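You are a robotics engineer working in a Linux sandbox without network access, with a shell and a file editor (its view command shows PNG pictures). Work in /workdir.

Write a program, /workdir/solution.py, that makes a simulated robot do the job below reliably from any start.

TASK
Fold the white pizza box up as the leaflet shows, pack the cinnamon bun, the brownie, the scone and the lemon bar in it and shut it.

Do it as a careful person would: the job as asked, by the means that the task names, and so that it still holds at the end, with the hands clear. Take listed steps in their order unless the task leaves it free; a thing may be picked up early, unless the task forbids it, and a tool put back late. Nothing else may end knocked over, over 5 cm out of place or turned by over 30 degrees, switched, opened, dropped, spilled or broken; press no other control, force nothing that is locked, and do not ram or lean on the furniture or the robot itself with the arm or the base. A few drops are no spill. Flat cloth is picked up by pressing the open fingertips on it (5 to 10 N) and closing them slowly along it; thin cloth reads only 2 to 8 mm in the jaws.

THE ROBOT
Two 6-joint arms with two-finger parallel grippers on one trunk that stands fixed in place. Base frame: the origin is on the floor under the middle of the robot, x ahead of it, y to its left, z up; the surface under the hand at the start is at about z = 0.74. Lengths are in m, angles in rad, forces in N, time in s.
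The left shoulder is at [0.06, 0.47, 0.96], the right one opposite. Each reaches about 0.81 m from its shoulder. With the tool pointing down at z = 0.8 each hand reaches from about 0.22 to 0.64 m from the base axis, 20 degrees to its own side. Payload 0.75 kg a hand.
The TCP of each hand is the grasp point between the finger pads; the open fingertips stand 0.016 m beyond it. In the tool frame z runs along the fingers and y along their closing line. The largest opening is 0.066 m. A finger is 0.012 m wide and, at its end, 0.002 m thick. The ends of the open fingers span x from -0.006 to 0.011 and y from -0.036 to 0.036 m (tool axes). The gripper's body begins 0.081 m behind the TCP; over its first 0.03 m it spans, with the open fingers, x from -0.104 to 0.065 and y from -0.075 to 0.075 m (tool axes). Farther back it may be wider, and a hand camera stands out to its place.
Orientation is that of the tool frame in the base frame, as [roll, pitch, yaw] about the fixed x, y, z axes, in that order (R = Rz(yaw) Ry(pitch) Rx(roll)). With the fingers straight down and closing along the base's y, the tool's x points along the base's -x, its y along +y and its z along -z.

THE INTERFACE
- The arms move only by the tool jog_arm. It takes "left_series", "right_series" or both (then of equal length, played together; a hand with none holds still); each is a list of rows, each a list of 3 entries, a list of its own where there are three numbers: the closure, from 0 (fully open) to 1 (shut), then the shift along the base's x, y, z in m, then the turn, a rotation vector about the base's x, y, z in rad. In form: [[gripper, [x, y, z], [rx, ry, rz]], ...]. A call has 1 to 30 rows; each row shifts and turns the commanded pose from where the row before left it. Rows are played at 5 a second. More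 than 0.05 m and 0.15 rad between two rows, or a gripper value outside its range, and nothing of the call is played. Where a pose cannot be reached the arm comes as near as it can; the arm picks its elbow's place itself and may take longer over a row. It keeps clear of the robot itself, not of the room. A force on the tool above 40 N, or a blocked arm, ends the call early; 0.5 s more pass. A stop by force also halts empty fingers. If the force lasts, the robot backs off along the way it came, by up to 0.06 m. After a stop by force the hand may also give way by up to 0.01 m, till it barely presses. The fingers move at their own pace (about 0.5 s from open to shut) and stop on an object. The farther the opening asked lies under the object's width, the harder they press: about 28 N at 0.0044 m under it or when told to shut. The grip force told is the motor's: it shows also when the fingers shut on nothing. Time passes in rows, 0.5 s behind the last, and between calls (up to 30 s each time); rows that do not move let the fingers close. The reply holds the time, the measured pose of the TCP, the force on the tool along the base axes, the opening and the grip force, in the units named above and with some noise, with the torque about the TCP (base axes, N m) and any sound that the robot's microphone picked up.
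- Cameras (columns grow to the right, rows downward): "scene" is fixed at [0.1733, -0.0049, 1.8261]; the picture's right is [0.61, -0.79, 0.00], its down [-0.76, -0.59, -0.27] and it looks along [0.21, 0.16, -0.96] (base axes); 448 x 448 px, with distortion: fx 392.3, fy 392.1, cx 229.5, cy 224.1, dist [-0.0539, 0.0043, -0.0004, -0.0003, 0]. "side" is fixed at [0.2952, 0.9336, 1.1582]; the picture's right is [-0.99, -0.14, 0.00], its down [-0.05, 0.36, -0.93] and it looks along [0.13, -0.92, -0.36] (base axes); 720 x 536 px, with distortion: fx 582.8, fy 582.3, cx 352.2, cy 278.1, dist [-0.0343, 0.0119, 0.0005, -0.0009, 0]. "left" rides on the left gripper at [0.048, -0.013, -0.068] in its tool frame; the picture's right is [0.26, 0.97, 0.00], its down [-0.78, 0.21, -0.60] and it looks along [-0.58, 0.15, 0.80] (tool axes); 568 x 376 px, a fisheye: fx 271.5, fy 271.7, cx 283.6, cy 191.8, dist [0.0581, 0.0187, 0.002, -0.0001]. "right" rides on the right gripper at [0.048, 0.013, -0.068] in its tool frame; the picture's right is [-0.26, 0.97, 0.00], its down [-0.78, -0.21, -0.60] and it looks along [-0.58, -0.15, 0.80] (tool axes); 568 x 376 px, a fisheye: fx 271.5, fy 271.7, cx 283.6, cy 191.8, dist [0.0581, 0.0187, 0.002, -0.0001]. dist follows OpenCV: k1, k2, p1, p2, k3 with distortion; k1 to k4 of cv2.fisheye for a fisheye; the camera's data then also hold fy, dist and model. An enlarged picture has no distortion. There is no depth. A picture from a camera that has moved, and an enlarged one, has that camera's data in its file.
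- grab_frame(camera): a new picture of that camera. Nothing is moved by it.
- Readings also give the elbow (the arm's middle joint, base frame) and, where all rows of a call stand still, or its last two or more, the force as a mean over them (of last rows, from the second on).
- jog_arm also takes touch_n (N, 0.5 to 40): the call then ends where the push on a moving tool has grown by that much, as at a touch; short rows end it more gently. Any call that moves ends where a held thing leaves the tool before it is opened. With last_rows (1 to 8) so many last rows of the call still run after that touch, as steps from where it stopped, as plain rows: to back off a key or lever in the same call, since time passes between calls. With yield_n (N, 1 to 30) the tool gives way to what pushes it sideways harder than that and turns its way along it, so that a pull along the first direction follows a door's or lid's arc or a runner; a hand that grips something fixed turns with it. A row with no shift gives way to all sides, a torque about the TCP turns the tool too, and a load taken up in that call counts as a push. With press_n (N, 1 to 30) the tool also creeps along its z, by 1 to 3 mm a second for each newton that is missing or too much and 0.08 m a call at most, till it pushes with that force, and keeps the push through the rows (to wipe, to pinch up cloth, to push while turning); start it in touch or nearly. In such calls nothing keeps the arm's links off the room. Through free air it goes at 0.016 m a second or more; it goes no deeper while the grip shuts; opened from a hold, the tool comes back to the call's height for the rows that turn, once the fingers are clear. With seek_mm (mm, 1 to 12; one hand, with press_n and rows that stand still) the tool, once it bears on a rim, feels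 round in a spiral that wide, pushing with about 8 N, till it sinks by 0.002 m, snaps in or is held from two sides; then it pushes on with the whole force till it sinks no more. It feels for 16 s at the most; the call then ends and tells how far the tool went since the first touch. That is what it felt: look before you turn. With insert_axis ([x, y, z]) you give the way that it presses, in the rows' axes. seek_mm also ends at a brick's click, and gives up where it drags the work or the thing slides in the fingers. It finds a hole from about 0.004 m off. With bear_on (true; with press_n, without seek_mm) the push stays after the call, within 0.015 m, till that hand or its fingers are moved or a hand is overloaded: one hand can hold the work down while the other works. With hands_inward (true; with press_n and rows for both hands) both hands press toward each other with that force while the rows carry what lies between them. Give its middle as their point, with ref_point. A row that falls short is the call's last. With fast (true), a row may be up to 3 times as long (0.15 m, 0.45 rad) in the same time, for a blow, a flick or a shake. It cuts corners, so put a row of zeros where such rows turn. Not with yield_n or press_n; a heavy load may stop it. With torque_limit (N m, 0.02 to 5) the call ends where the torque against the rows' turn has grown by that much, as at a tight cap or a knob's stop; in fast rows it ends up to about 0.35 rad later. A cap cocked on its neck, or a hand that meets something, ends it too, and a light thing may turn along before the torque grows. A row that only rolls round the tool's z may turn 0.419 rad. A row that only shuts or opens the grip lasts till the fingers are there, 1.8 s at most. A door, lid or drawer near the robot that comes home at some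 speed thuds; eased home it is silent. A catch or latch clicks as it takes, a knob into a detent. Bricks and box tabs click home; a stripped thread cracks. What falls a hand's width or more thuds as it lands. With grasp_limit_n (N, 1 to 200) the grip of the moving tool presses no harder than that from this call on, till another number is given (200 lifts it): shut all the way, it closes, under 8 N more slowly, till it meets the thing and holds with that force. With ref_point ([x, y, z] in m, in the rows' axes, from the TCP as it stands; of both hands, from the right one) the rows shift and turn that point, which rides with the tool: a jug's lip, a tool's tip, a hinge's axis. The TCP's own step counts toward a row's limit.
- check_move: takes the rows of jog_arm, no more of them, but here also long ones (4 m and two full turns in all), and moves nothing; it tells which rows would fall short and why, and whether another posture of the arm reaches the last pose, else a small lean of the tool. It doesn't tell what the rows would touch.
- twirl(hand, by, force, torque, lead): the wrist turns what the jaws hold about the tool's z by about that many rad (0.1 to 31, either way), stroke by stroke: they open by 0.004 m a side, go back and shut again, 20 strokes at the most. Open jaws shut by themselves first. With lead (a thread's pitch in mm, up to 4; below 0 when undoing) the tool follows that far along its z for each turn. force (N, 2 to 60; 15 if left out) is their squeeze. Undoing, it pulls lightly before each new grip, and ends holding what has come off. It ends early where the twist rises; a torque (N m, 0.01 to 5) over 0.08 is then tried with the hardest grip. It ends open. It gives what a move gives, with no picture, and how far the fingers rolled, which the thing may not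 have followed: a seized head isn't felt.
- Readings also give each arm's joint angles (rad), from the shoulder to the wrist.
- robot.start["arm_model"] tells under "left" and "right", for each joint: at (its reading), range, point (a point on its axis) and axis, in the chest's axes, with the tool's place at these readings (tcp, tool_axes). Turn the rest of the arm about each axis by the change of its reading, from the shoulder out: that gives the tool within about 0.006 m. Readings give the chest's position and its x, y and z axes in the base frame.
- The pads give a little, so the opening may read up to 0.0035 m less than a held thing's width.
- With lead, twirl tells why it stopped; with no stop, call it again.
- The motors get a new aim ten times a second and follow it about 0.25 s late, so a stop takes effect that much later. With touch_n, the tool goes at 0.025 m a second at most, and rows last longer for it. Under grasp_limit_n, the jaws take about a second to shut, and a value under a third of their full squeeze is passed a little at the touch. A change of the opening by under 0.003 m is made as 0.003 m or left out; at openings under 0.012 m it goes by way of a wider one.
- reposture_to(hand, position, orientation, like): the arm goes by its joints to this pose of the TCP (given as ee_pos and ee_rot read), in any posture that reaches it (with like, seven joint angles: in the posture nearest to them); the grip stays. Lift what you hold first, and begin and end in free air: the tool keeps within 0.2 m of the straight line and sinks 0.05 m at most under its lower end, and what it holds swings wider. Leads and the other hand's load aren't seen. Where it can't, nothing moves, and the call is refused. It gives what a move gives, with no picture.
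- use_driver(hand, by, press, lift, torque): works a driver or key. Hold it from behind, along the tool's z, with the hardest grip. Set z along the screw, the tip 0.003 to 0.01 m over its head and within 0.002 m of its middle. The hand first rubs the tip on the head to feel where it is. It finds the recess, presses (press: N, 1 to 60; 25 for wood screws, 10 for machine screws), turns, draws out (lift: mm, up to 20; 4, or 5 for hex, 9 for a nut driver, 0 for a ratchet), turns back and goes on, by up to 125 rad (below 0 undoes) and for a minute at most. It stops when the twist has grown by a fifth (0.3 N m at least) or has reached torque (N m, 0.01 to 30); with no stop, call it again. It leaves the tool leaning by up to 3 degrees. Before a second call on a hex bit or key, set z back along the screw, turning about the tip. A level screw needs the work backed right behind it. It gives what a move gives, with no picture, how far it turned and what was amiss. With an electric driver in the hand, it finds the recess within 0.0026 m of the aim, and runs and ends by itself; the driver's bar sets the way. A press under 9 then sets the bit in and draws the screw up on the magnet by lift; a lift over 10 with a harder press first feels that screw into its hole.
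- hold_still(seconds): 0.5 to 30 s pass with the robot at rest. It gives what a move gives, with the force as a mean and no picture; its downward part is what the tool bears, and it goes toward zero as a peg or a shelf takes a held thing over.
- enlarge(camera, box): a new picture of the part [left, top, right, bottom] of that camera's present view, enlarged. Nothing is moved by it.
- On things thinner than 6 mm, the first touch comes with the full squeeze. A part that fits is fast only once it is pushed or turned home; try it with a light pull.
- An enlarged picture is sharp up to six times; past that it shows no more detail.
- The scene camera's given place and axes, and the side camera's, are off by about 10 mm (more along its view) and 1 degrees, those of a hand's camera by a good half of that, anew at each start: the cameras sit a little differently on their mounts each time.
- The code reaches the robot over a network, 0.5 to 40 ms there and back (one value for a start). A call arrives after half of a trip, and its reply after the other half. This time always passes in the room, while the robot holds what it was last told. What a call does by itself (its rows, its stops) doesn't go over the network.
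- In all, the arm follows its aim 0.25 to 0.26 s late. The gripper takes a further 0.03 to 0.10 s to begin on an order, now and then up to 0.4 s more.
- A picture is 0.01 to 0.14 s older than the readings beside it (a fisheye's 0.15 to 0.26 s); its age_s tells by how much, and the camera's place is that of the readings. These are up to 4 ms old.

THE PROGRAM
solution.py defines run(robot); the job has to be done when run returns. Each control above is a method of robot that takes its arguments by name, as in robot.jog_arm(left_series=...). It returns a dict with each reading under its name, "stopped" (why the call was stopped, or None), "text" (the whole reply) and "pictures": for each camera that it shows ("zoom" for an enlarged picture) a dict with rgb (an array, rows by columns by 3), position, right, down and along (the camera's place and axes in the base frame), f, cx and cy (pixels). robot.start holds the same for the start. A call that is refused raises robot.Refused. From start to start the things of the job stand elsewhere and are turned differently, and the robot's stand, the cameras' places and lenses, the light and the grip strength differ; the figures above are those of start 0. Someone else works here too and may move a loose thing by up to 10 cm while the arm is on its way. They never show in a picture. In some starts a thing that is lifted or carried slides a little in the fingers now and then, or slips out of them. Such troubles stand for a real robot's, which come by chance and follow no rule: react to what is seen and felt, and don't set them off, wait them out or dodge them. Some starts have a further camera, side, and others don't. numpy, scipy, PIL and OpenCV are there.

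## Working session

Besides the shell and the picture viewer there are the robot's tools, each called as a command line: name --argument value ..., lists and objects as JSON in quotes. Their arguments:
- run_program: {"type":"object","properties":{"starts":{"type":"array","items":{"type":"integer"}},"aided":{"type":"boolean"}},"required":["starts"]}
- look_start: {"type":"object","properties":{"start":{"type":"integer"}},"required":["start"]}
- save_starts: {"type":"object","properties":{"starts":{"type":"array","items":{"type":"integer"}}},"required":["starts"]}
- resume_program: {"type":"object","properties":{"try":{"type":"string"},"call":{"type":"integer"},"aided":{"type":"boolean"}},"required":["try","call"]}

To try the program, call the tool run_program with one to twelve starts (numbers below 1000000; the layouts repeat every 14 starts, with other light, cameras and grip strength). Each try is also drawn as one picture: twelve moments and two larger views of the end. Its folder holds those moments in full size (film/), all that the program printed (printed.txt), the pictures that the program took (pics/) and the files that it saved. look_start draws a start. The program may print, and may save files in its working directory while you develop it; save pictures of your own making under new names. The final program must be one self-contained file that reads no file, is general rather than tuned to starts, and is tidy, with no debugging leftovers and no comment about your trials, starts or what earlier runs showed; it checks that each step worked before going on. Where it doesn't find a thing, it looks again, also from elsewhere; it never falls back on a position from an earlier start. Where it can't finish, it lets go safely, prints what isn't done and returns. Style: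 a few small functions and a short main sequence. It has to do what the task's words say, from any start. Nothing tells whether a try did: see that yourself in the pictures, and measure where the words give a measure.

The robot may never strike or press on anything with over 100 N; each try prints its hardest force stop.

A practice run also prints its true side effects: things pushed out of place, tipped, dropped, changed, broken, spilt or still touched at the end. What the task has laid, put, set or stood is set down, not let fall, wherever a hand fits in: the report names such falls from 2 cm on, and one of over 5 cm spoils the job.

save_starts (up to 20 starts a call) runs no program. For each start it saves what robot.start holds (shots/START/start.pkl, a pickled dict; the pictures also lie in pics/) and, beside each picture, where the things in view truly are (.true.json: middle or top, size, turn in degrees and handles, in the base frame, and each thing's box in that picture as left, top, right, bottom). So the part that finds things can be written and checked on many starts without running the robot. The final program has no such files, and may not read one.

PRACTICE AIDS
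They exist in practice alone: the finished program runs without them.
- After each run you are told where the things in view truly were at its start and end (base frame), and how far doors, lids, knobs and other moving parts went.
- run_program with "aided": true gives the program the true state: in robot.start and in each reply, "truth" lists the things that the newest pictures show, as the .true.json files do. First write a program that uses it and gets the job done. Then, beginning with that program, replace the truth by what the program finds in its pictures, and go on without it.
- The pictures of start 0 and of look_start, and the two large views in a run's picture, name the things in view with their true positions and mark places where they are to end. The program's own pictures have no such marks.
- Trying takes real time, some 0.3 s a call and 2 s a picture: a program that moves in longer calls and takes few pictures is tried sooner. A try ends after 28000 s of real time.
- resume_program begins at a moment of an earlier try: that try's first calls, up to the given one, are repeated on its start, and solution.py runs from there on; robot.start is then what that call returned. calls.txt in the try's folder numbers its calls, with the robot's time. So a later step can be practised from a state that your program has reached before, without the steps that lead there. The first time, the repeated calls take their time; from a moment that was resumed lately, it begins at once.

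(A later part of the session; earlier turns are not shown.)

run_program --starts '[186,189,190,191,192,193,195]'

```text
start 186: the program ran to its end; ended at 1001 s after 522 calls; force stops 0; side effects: none; picture: runs/100_start186/film.png
truly, at the start (base frame, m): white pizza box middle [0.369, -0.051, 0.741], turned -174.0 degrees; cinnamon bun middle [0.473, 0.325, 0.762], turned 91.0 degrees; white pizza box inside top [0.369, -0.053, 0.743], turned -174.0 degrees; brownie middle [0.473, 0.236, 0.761], turned 97.0 degrees; scone middle [0.381, 0.233, 0.763], turned 111.0 degrees; lemon bar middle [0.38, 0.322, 0.76], turned 176.0 degrees; white pizza box right front ear middle [0.256, 0.044, 0.741], turned to -0.0 degrees (shut 90.0, open 0.0); white pizza box right side middle [0.268, -0.063, 0.741], turned to -0.0 degrees (shut 90.0, open 0.0); white pizza box front wall middle [0.357, 0.055, 0.741], turned to -0.0 degrees (shut 90.0, open 0.0); white pizza box wall top middle [0.354, 0.084, 0.741], turned to -0.0 degrees (shut 90.0, open 0.0); white pizza box inner wall middle [0.351, 0.112, 0.741], turned to 0.0 degrees (shut 90.0, open 0.0); white pizza box left front ear middle [0.459, 0.067, 0.741], turned to -0.0 degrees (shut 90.0, open 0.0); white pizza box right back ear middle [0.28, -0.169, 0.741], turned to 0.0 degrees (shut 90.0, open 0.0); white pizza box left side middle [0.471, -0.04, 0.741], turned to -0.0 degrees (shut 90.0, open 0.0); bun board middle [0.427, 0.279, 0.745], turned -89.0 degrees; white pizza box back wall middle [0.381, -0.158, 0.741], turned to -0.0 degrees (shut 90.0, open 0.0)
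truly, at the end (base frame, m): white pizza box middle [0.385, 0.015, 0.741], turned -177.0 degrees; cinnamon bun middle [0.361, -0.031, 0.755], turned 15.0 degrees; white pizza box inside top [0.385, 0.013, 0.743], turned -177.0 degrees; brownie middle [0.353, 0.036, 0.754], turned 3.0 degrees; scone middle [0.412, 0.041, 0.757], turned 60.0 degrees; lemon bar middle [0.42, -0.023, 0.753], turned 94.0 degrees; bun board middle [0.427, 0.279, 0.745], turned -89.0 degrees
truly, parts that move: white pizza box right front ear turns from 90 (shut) to 0 (open) degrees: -0 at the start, -59.7 to 155.4 on the way, 89.6 at the end; white pizza box right side turns from 90 (shut) to 0 (open) degrees: -0 at the start, -0 to 155.1 on the way, 89.6 at the end; white pizza box front wall turns from 90 (shut) to 0 (open) degrees: -0 at the start, -0 to 91.4 on the way, 89.5 at the end; white pizza box wall top turns from 90 (shut) to 0 (open) degrees: -0 at the start, -0.1 to 97.6 on the way, 83.2 at the end; white pizza box inner wall turns from 90 (shut) to 0 (open) degrees: 0 at the start, 0 to 106.6 on the way, 97.2 at the end; white pizza box left front ear turns from 90 (shut) to 0 (open) degrees: -0 at the start, -37.3 to 157.3 on the way, 89.6 at the end; white pizza box right back ear turns from 90 (shut) to 0 (open) degrees: 0 at the start, -59.7 to 153.9 on the way, 89.8 at the end; white pizza box left side turns from 90 (shut) to 0 (open) degrees: -0 at the start, -0 to 149.2 on the way, 89.3 at the end
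Could not crease the near wing yet.
Could not crease the near wing yet.
The box is folded, packed and shut.

start 189: the program ran to its end; ended at 1031 s after 541 calls; force stops 0; side effects: none; picture: runs/100_start189/film.png
truly, at the start (base frame, m): white pizza box middle [0.447, -0.067, 0.741], turned 160.0 degrees; cinnamon bun middle [0.484, 0.341, 0.762], turned 87.0 degrees; white pizza box inside top [0.446, -0.068, 0.743], turned 160.0 degrees; brownie middle [0.478, 0.252, 0.761], turned 93.0 degrees; scone middle [0.386, 0.256, 0.763], turned 107.0 degrees; lemon bar middle [0.391, 0.344, 0.76], turned 172.0 degrees; bun board middle [0.435, 0.298, 0.745], turned -93.0 degrees; white pizza box right side middle [0.351, -0.032, 0.741], turned to -0.0 degrees (shut 90.0, open 0.0); white pizza box right back ear middle [0.314, -0.132, 0.741], turned to 0.0 degrees (shut 90.0, open 0.0); towel middle [0.618, 0.485, 0.756], its own corners [[0.672, 0.586, 0.745], [0.535, 0.564, 0.742], [0.542, 0.367, 0.743], [0.694, 0.416, 0.741]], 26% lying open; white pizza box right front ear middle [0.388, 0.069, 0.741], turned to -0.0 degrees (shut 90.0, open 0.0); white pizza box back wall middle [0.41, -0.168, 0.741], turned to -0.0 degrees (shut 90.0, open 0.0); white pizza box front wall middle [0.484, 0.034, 0.741], turned to -0.0 degrees (shut 90.0, open 0.0); white pizza box right lid wing middle [0.287, -0.235, 0.741], turned to 0.0 degrees (shut 90.0, open 0.0); white pizza box inner wall middle [0.504, 0.088, 0.741], turned to 0.0 degrees (shut 90.0, open 0.0); white pizza box wall top middle [0.494, 0.061, 0.741], turned to -0.0 degrees (shut 90.0, open 0.0)
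truly, at the end (base frame, m): white pizza box middle [0.378, 0.02, 0.741], turned -179.0 degrees; cinnamon bun middle [0.352, -0.025, 0.755], turned -12.0 degrees; white pizza box inside top [0.378, 0.018, 0.743], turned -179.0 degrees; brownie middle [0.345, 0.044, 0.754], turned 2.0 degrees; scone middle [0.405, 0.043, 0.757], turned 49.0 degrees; lemon bar middle [0.413, -0.018, 0.753], turned 91.0 degrees; bun board middle [0.435, 0.298, 0.745], turned -93.0 degrees; white pizza box wall top middle [0.376, 0.098, 0.793], turned to 82.2 degrees (shut 90.0, open 0.0)
truly, parts that move: white pizza box right side turns from 90 (shut) to 0 (open) degrees: -0 at the start, -0 to 153.7 on the way, 89.6 at the end; white pizza box right back ear turns from 90 (shut) to 0 (open) degrees: 0 at the start, -55.2 to 155.9 on the way, 89.6 at the end; white pizza box right front ear turns from 90 (shut) to 0 (open) degrees: -0 at the start, -55.2 to 156.1 on the way, 89.6 at the end; white pizza box back wall turns from 90 (shut) to 0 (open) degrees: -0 at the start, -1.8 to 90.5 on the way, 87.7 at the end; white pizza box front wall turns from 90 (shut) to 0 (open) degrees: -0 at the start, -0 to 91.2 on the way, 89.6 at the end; white pizza box right lid wing turns from 90 (shut) to 0 (open) degrees: 0 at the start, 0 to 154.8 on the way, 91.1 at the end; white pizza box inner wall turns from 90 (shut) to 0 (open) degrees: 0 at the start, 0 to 110.6 on the way, 98.2 at the end; white pizza box wall top turns from 90 (shut) to 0 (open) degrees: -0 at the start, -0.1 to 96.8 on the way, 82.2 at the end
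Could not fold the far side wall: stopped in row 7 (left hand): the held thing left the tool; the commanded pose is now the measured one.
Could not pack the lemon bar: stopped in row 6 (left hand): the held thing left the tool; the commanded pose is now the measured one.
The box is folded, packed and shut.

start 190: the program ran to its end; ended at 1047 s after 585 calls; force stops 0; side effects: none; picture: runs/100_start190/film.png
truly, at the start (base frame, m): white pizza box middle [0.35, -0.124, 0.741], turned 142.0 degrees; cinnamon bun middle [0.597, 0.025, 0.762], turned -32.0 degrees; white pizza box inside top [0.349, -0.125, 0.743], turned 142.0 degrees; brownie middle [0.522, 0.074, 0.761], turned -26.0 degrees; scone middle [0.57, 0.152, 0.763], turned -12.0 degrees; lemon bar middle [0.645, 0.104, 0.76], turned 53.0 degrees; white pizza box right front ear middle [0.337, 0.024, 0.741], turned to -0.0 degrees (shut 90.0, open 0.0); white pizza box inner wall middle [0.452, 0.005, 0.741], turned to 0.0 degrees (shut 90.0, open 0.0); white pizza box wall top middle [0.435, -0.017, 0.741], turned to -0.0 degrees (shut 90.0, open 0.0); white pizza box back wall middle [0.283, -0.208, 0.741], turned to -0.0 degrees (shut 90.0, open 0.0); white pizza box right side middle [0.27, -0.06, 0.741], turned to -0.0 degrees (shut 90.0, open 0.0); white pizza box front wall middle [0.417, -0.04, 0.741], turned to -0.0 degrees (shut 90.0, open 0.0); white pizza box left side middle [0.43, -0.187, 0.741], turned to -0.0 degrees (shut 90.0, open 0.0); white pizza box right back ear middle [0.204, -0.144, 0.741], turned to 0.0 degrees (shut 90.0, open 0.0); white pizza box left back ear middle [0.363, -0.271, 0.741], turned to 0.0 degrees (shut 90.0, open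 0.0); white pizza box left front ear middle [0.497, -0.103, 0.741], turned to -0.0 degrees (shut 90.0, open 0.0)
truly, at the end (base frame, m): white pizza box middle [0.408, -0.067, 0.741], turned 177.0 degrees; cinnamon bun middle [0.597, 0.034, 0.762], turned -35.0 degrees; white pizza box inside top [0.407, -0.069, 0.743], turned 177.0 degrees; brownie middle [0.525, 0.086, 0.761], turned -29.0 degrees; scone middle [0.577, 0.162, 0.763], turned -15.0 degrees; lemon bar middle [0.649, 0.111, 0.76], turned 50.0 degrees; white pizza box lid flap middle [0.391, -0.364, 0.759], turned to 56.0 degrees (shut 90.0, open 0.0); white pizza box right lid wing middle [0.315, -0.274, 0.76], turned to 62.7 degrees (shut 90.0, open 0.0); white pizza box lid middle [0.396, -0.276, 0.742], turned to -0.6 degrees (shut 90.0, open 0.0); white pizza box left lid wing middle [0.463, -0.283, 0.761], turned to 103.6 degrees (shut 90.0, open 0.0); white pizza box right back ear middle [0.355, -0.142, 0.767], turned to 89.7 degrees (shut 90.0, open 0.0); box leaflet middle [0.627, -0.459, 0.873], turned -148.0 degrees; white pizza box back wall middle [0.401, -0.174, 0.742], turned to 0.6 degrees (shut 90.0, open 0.0)
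truly, parts that move: white pizza box right front ear turns from 90 (shut) to 0 (open) degrees: -0 at the start, -53.5 to 155.6 on the way, 89.6 at the end; white pizza box inner wall turns from 90 (shut) to 0 (open) degrees: 0 at the start, 0 to 110.2 on the way, 98.6 at the end; white pizza box wall top turns from 90 (shut) to 0 (open) degrees: -0 at the start, -0.2 to 97.3 on the way, 80.5 at the end; white pizza box back wall turns from 90 (shut) to 0 (open) degrees: -0 at the start, -2 to 39.3 on the way, 0.6 at the end; white pizza box right side turns from 90 (shut) to 0 (open) degrees: -0 at the start, -0 to 153.3 on the way, 90.3 at the end; white pizza box front wall turns from 90 (shut) to 0 (open) degrees: -0 at the start, -0.1 to 91.7 on the way, 89.5 at the end; white pizza box left side turns from 90 (shut) to 0 (open) degrees: -0 at the start, -0 to 148 on the way, 88.9 at the end; white pizza box right back ear turns from 90 (shut) to 0 (open) degrees: 0 at the start, -53.5 to 154 on the way, 89.7 at the end
Could not crease the far wing yet.
Could not crease the far wing yet.
Could not crease the far wing yet.
Could not crease the far wing yet.
Could not crease the far wing yet.
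Not done: crease the far wing; crease the near wing; stand the lid up; pack the cinnamon bun; pack the lemon bar; pack the brownie; pack the scone; shut the lid; put the board back

start 191: the program ran to its end; ended at 1048 s after 553 calls; force stops 0; side effects: none; picture: runs/100_start191/film.png
truly, at the start (base frame, m): white pizza box middle [0.325, -0.183, 0.741], turned 167.0 degrees; cinnamon bun middle [0.576, 0.044, 0.762], turned -36.0 degrees; white pizza box inside top [0.325, -0.185, 0.743], turned 167.0 degrees; brownie middle [0.506, 0.098, 0.761], turned -30.0 degrees; scone middle [0.559, 0.173, 0.763], turned -16.0 degrees; lemon bar middle [0.631, 0.12, 0.76], turned 49.0 degrees; white pizza box inner wall middle [0.363, -0.023, 0.741], turned to 0.0 degrees (shut 90.0, open 0.0); bun board middle [0.568, 0.109, 0.745], turned 144.0 degrees; white pizza box wall top middle [0.356, -0.05, 0.741], turned to -0.0 degrees (shut 90.0, open 0.0); white pizza box right side middle [0.226, -0.16, 0.741], turned to -0.0 degrees (shut 90.0, open 0.0); white pizza box front wall middle [0.35, -0.079, 0.741], turned to -0.0 degrees (shut 90.0, open 0.0); white pizza box left side middle [0.425, -0.206, 0.741], turned to -0.0 degrees (shut 90.0, open 0.0); white pizza box back wall middle [0.301, -0.288, 0.741], turned to -0.0 degrees (shut 90.0, open 0.0); white pizza box right front ear middle [0.25, -0.055, 0.741], turned to -0.0 degrees (shut 90.0, open 0.0); white pizza box left front ear middle [0.449, -0.101, 0.741], turned to -0.0 degrees (shut 90.0, open 0.0); white pizza box right back ear middle [0.202, -0.264, 0.741], turned to 0.0 degrees (shut 90.0, open 0.0)
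truly, at the end (base frame, m): white pizza box middle [0.381, -0.035, 0.741], turned -179.0 degrees; cinnamon bun middle [0.359, -0.08, 0.755], turned -88.0 degrees; white pizza box inside top [0.381, -0.036, 0.743], turned -179.0 degrees; brownie middle [0.348, -0.013, 0.754], turned -87.0 degrees; scone middle [0.408, -0.007, 0.757], turned -74.0 degrees; lemon bar middle [0.417, -0.068, 0.753], turned 90.0 degrees; box leaflet middle [0.604, -0.433, 0.873], turned -122.0 degrees
truly, parts that move: white pizza box inner wall turns from 90 (shut) to 0 (open) degrees: 0 at the start, 0 to 110.1 on the way, 96 at the end; white pizza box wall top turns from 90 (shut) to 0 (open) degrees: -0 at the start, -0.2 to 97.2 on the way, 84.4 at the end; white pizza box right side turns from 90 (shut) to 0 (open) degrees: -0 at the start, -0 to 156 on the way, 89.6 at the end; white pizza box front wall turns from 90 (shut) to 0 (open) degrees: -0 at the start, -0.1 to 91.3 on the way, 89.5 at the end; white pizza box left side turns from 90 (shut) to 0 (open) degrees: -0 at the start, -0 to 149.3 on the way, 89.6 at the end; white pizza box back wall turns from 90 (shut) to 0 (open) degrees: -0 at the start, -2 to 90.5 on the way, 87.7 at the end; white pizza box right front ear turns from 90 (shut) to 0 (open) degrees: -0 at the start, -62.7 to 154.9 on the way, 89.6 at the end; white pizza box left front ear turns from 90 (shut) to 0 (open) degrees: -0 at the start, -37.5 to 157 on the way, 89.6 at the end
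Could not pack the brownie: the brownie is not under the hand.
The box is folded, packed and shut.

start 192: the program ran to its end; ended at 1204 s after 703 calls; force stops 0; side effects: none; picture: runs/100_start192/film.png
truly, at the start (base frame, m): white pizza box middle [0.37, -0.252, 0.741], turned 115.0 degrees; cinnamon bun middle [0.512, -0.048, 0.762], turned -34.0 degrees; white pizza box inside top [0.368, -0.252, 0.743], turned 115.0 degrees; brownie middle [0.44, 0.004, 0.761], turned -28.0 degrees; scone middle [0.49, 0.081, 0.763], turned -14.0 degrees; lemon bar middle [0.563, 0.03, 0.76], turned 51.0 degrees; white pizza box left side middle [0.413, -0.344, 0.741], turned to -0.0 degrees (shut 90.0, open 0.0); white pizza box front wall middle [0.467, -0.206, 0.741], turned to -0.0 degrees (shut 90.0, open 0.0); white pizza box back wall middle [0.273, -0.297, 0.741], turned to -0.0 degrees (shut 90.0, open 0.0); white pizza box right side middle [0.326, -0.159, 0.741], turned to -0.0 degrees (shut 90.0, open 0.0); white pizza box wall top middle [0.493, -0.194, 0.741], turned to -0.0 degrees (shut 90.0, open 0.0); white pizza box left front ear middle [0.51, -0.298, 0.741], turned to -0.0 degrees (shut 90.0, open 0.0); white pizza box left back ear middle [0.316, -0.389, 0.741], turned to 0.0 degrees (shut 90.0, open 0.0); white pizza box right front ear middle [0.424, -0.114, 0.741], turned to -0.0 degrees (shut 90.0, open 0.0); white pizza box right back ear middle [0.23, -0.204, 0.741], turned to 0.0 degrees (shut 90.0, open 0.0); white pizza box inner wall middle [0.519, -0.182, 0.741], turned to 0.0 degrees (shut 90.0, open 0.0)
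truly, at the end (base frame, m): white pizza box middle [0.389, -0.159, 0.741], turned -178.0 degrees; cinnamon bun middle [0.362, -0.199, 0.755], turned -84.0 degrees; white pizza box inside top [0.389, -0.161, 0.743], turned -178.0 degrees; brownie middle [0.355, -0.13, 0.754], turned -89.0 degrees; scone middle [0.418, -0.128, 0.757], turned -72.0 degrees; lemon bar middle [0.42, -0.188, 0.753], turned 92.0 degrees; box leaflet middle [0.531, -0.487, 0.873], turned -137.0 degrees; white pizza box right back ear middle [0.343, -0.239, 0.767], turned to 89.4 degrees (shut 90.0, open 0.0); white pizza box back wall middle [0.391, -0.242, 0.767], turned to 87.6 degrees (shut 90.0, open 0.0); white pizza box right lid wing middle [0.317, -0.166, 0.771], turned to 90.8 degrees (shut 90.0, open 0.0); white pizza box left back ear middle [0.439, -0.237, 0.767], turned to 89.4 degrees (shut 90.0, open 0.0); white pizza box right side middle [0.312, -0.161, 0.767], turned to 89.6 degrees (shut 90.0, open 0.0); white pizza box lid middle [0.389, -0.166, 0.79], turned to 94.0 degrees (shut 90.0, open 0.0)
truly, parts that move: white pizza box left side turns from 90 (shut) to 0 (open) degrees: -0 at the start, -0 to 148.2 on the way, 89.6 at the end; white pizza box front wall turns from 90 (shut) to 0 (open) degrees: -0 at the start, -0.1 to 91.1 on the way, 89.6 at the end; white pizza box back wall turns from 90 (shut) to 0 (open) degrees: -0 at the start, -2.1 to 90.5 on the way, 87.6 at the end; white pizza box right side turns from 90 (shut) to 0 (open) degrees: -0 at the start, -0 to 152.8 on the way, 89.6 at the end; white pizza box wall top turns from 90 (shut) to 0 (open) degrees: -0 at the start, -0.1 to 97.6 on the way, 82 at the end; white pizza box left front ear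 turns from 90 (shut) to 0 (open) degrees: -0 at the start, -33.5 to 155.7 on the way, 89.6 at the end; white pizza box left back ear turns from 90 (shut) to 0 (open) degrees: 0 at the start, -33.4 to 154.6 on the way, 89.4 at the end; white pizza box right front ear turns from 90 (shut) to 0 (open) degrees: -0 at the start, -51.7 to 155.2 on the way, 89.6 at the end
Could not put the board back: the fingers have slipped onto the board.
The box is folded, packed and shut.

start 193: the program ran to its end; ended at 941 s after 505 calls; force stops 0; side effects: none; picture: runs/100_start193/film.png
truly, at the start (base frame, m): white pizza box middle [0.386, -0.029, 0.741], turned 171.0 degrees; cinnamon bun middle [0.267, 0.449, 0.762], turned -171.0 degrees; white pizza box inside top [0.386, -0.03, 0.743], turned 171.0 degrees; brownie middle [0.355, 0.46, 0.761], turned -165.0 degrees; scone middle [0.37, 0.37, 0.763], turned -151.0 degrees; lemon bar middle [0.282, 0.357, 0.76], turned -86.0 degrees; white pizza box right side middle [0.285, -0.013, 0.741], turned to -0.0 degrees (shut 90.0, open 0.0); white pizza box right front ear middle [0.302, 0.093, 0.741], turned to -0.0 degrees (shut 90.0, open 0.0); white pizza box right back ear middle [0.269, -0.118, 0.741], turned to 0.0 degrees (shut 90.0, open 0.0); white pizza box front wall middle [0.403, 0.077, 0.741], turned to -0.0 degrees (shut 90.0, open 0.0); white pizza box wall top middle [0.407, 0.106, 0.741], turned to -0.0 degrees (shut 90.0, open 0.0); white pizza box back wall middle [0.369, -0.135, 0.741], turned to -0.0 degrees (shut 90.0, open 0.0); white pizza box inner wall middle [0.411, 0.134, 0.741], turned to 0.0 degrees (shut 90.0, open 0.0); bun board middle [0.318, 0.409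, 0.745], turned 9.0 degrees; white pizza box left side middle [0.487, -0.044, 0.741], turned to -0.0 degrees (shut 90.0, open 0.0); white pizza box left front ear middle [0.503, 0.062, 0.741], turned to -0.0 degrees (shut 90.0, open 0.0)
truly, at the end (base frame, m): white pizza box middle [0.377, 0.019, 0.741], turned -178.0 degrees; cinnamon bun middle [0.352, -0.027, 0.755], turned 112.0 degrees; white pizza box inside top [0.377, 0.017, 0.743], turned -178.0 degrees; brownie middle [0.344, 0.039, 0.754], turned 93.0 degrees; scone middle [0.403, 0.044, 0.757], turned 138.0 degrees; lemon bar middle [0.411, -0.016, 0.753], turned -88.0 degrees; bun board middle [0.318, 0.409, 0.745], turned 9.0 degrees; towel middle [0.518, 0.535, 0.756], its own corners [[0.572, 0.636, 0.745], [0.435, 0.614, 0.742], [0.442, 0.417, 0.743], [0.594, 0.466, 0.741]], 26% lying open
truly, parts that move: white pizza box right side turns from 90 (shut) to 0 (open) degrees: -0 at the start, -0 to 153.7 on the way, 89.8 at the end; white pizza box right front ear turns from 90 (shut) to 0 (open) degrees: -0 at the start, -55 to 155.9 on the way, 89.6 at the end; white pizza box right back ear turns from 90 (shut) to 0 (open) degrees: 0 at the start, -55 to 154.3 on the way, 89.5 at the end; white pizza box front wall turns from 90 (shut) to 0 (open) degrees: -0 at the start, -0 to 90.7 on the way, 89.5 at the end; white pizza box wall top turns from 90 (shut) to 0 (open) degrees: -0 at the start, -0.1 to 97.3 on the way, 83.6 at the end; white pizza box back wall turns from 90 (shut) to 0 (open) degrees: -0 at the start, -1.8 to 90.5 on the way, 87.7 at the end; white pizza box inner wall turns from 90 (shut) to 0 (open) degrees: 0 at the start, 0 to 110 on the way, 96.8 at the end; white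 pizza box left side turns from 90 (shut) to 0 (open) degrees: -0 at the start, -0 to 155.5 on the way, 89.6 at the end
Could not pack the cinnamon bun: the cinnamon bun is not under the hand.
The box is folded, packed and shut.

start 195: the program ran to its end; ended at 913 s after 486 calls; force stops 0; side effects: none; picture: runs/100_start195/film.png
truly, at the start (base frame, m): white pizza box middle [0.459, 0.003, 0.741], turned -176.0 degrees; cinnamon bun middle [0.468, 0.335, 0.762], turned 67.0 degrees; white pizza box inside top [0.459, 0.001, 0.743], turned -176.0 degrees; brownie middle [0.431, 0.254, 0.761], turned 73.0 degrees; scone middle [0.346, 0.29, 0.763], turned 87.0 degrees; lemon bar middle [0.382, 0.371, 0.76], turned 152.0 degrees; white pizza box right side middle [0.357, -0.005, 0.741], turned to -0.0 degrees (shut 90.0, open 0.0); white pizza box right front ear middle [0.349, 0.103, 0.741], turned to -0.0 degrees (shut 90.0, open 0.0); white pizza box right back ear middle [0.364, -0.111, 0.741], turned to 0.0 degrees (shut 90.0, open 0.0); white pizza box front wall middle [0.451, 0.11, 0.741], turned to -0.0 degrees (shut 90.0, open 0.0); white pizza box wall top middle [0.449, 0.138, 0.741], turned to -0.0 degrees (shut 90.0, open 0.0); white pizza box inner wall middle [0.447, 0.167, 0.741], turned to 0.0 degrees (shut 90.0, open 0.0); white pizza box back wall middle [0.466, -0.104, 0.741], turned to -0.0 degrees (shut 90.0, open 0.0); white pizza box right lid wing middle [0.382, -0.216, 0.741], turned to 0.0 degrees (shut 90.0, open 0.0); white pizza box left side middle [0.561, 0.01, 0.741], turned to -0.0 degrees (shut 90.0, open 0.0); white pizza box left front ear middle [0.553, 0.117, 0.741], turned to -0.0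 degrees (shut 90.0, open 0.0)
truly, at the end (base frame, m): white pizza box middle [0.387, 0.018, 0.741], turned 179.0 degrees; cinnamon bun middle [0.359, -0.029, 0.755], turned -6.0 degrees; white pizza box inside top [0.387, 0.016, 0.743], turned 179.0 degrees; brownie middle [0.356, 0.043, 0.754], turned 0.0 degrees; scone middle [0.417, 0.043, 0.757], turned 28.0 degrees; lemon bar middle [0.419, -0.023, 0.753], turned 90.0 degrees; bun board middle [0.407, 0.312, 0.745], turned -113.0 degrees
truly, parts that move: white pizza box right side turns from 90 (shut) to 0 (open) degrees: -0 at the start, -0 to 151.7 on the way, 89.6 at the end; white pizza box right front ear turns from 90 (shut) to 0 (open) degrees: -0 at the start, -47.7 to 155.3 on the way, 89.6 at the end; white pizza box right back ear turns from 90 (shut) to 0 (open) degrees: 0 at the start, -47.6 to 154.8 on the way, 89.5 at the end; white pizza box front wall turns from 90 (shut) to 0 (open) degrees: -0 at the start, -0 to 91.9 on the way, 89.5 at the end; white pizza box wall top turns from 90 (shut) to 0 (open) degrees: -0 at the start, -0.1 to 97.4 on the way, 83.8 at the end; white pizza box inner wall turns from 90 (shut) to 0 (open) degrees: 0 at the start, 0 to 109.8 on the way, 96.6 at the end; white pizza box back wall turns from 90 (shut) to 0 (open) degrees: -0 at the start, -1.8 to 90.5 on the way, 87.7 at the end; white pizza box right lid wing turns from 90 (shut) to 0 (open) degrees: 0 at the start, 0 to 154.8 on the way, 91.3 at the end
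The box is folded, packed and shut.
```

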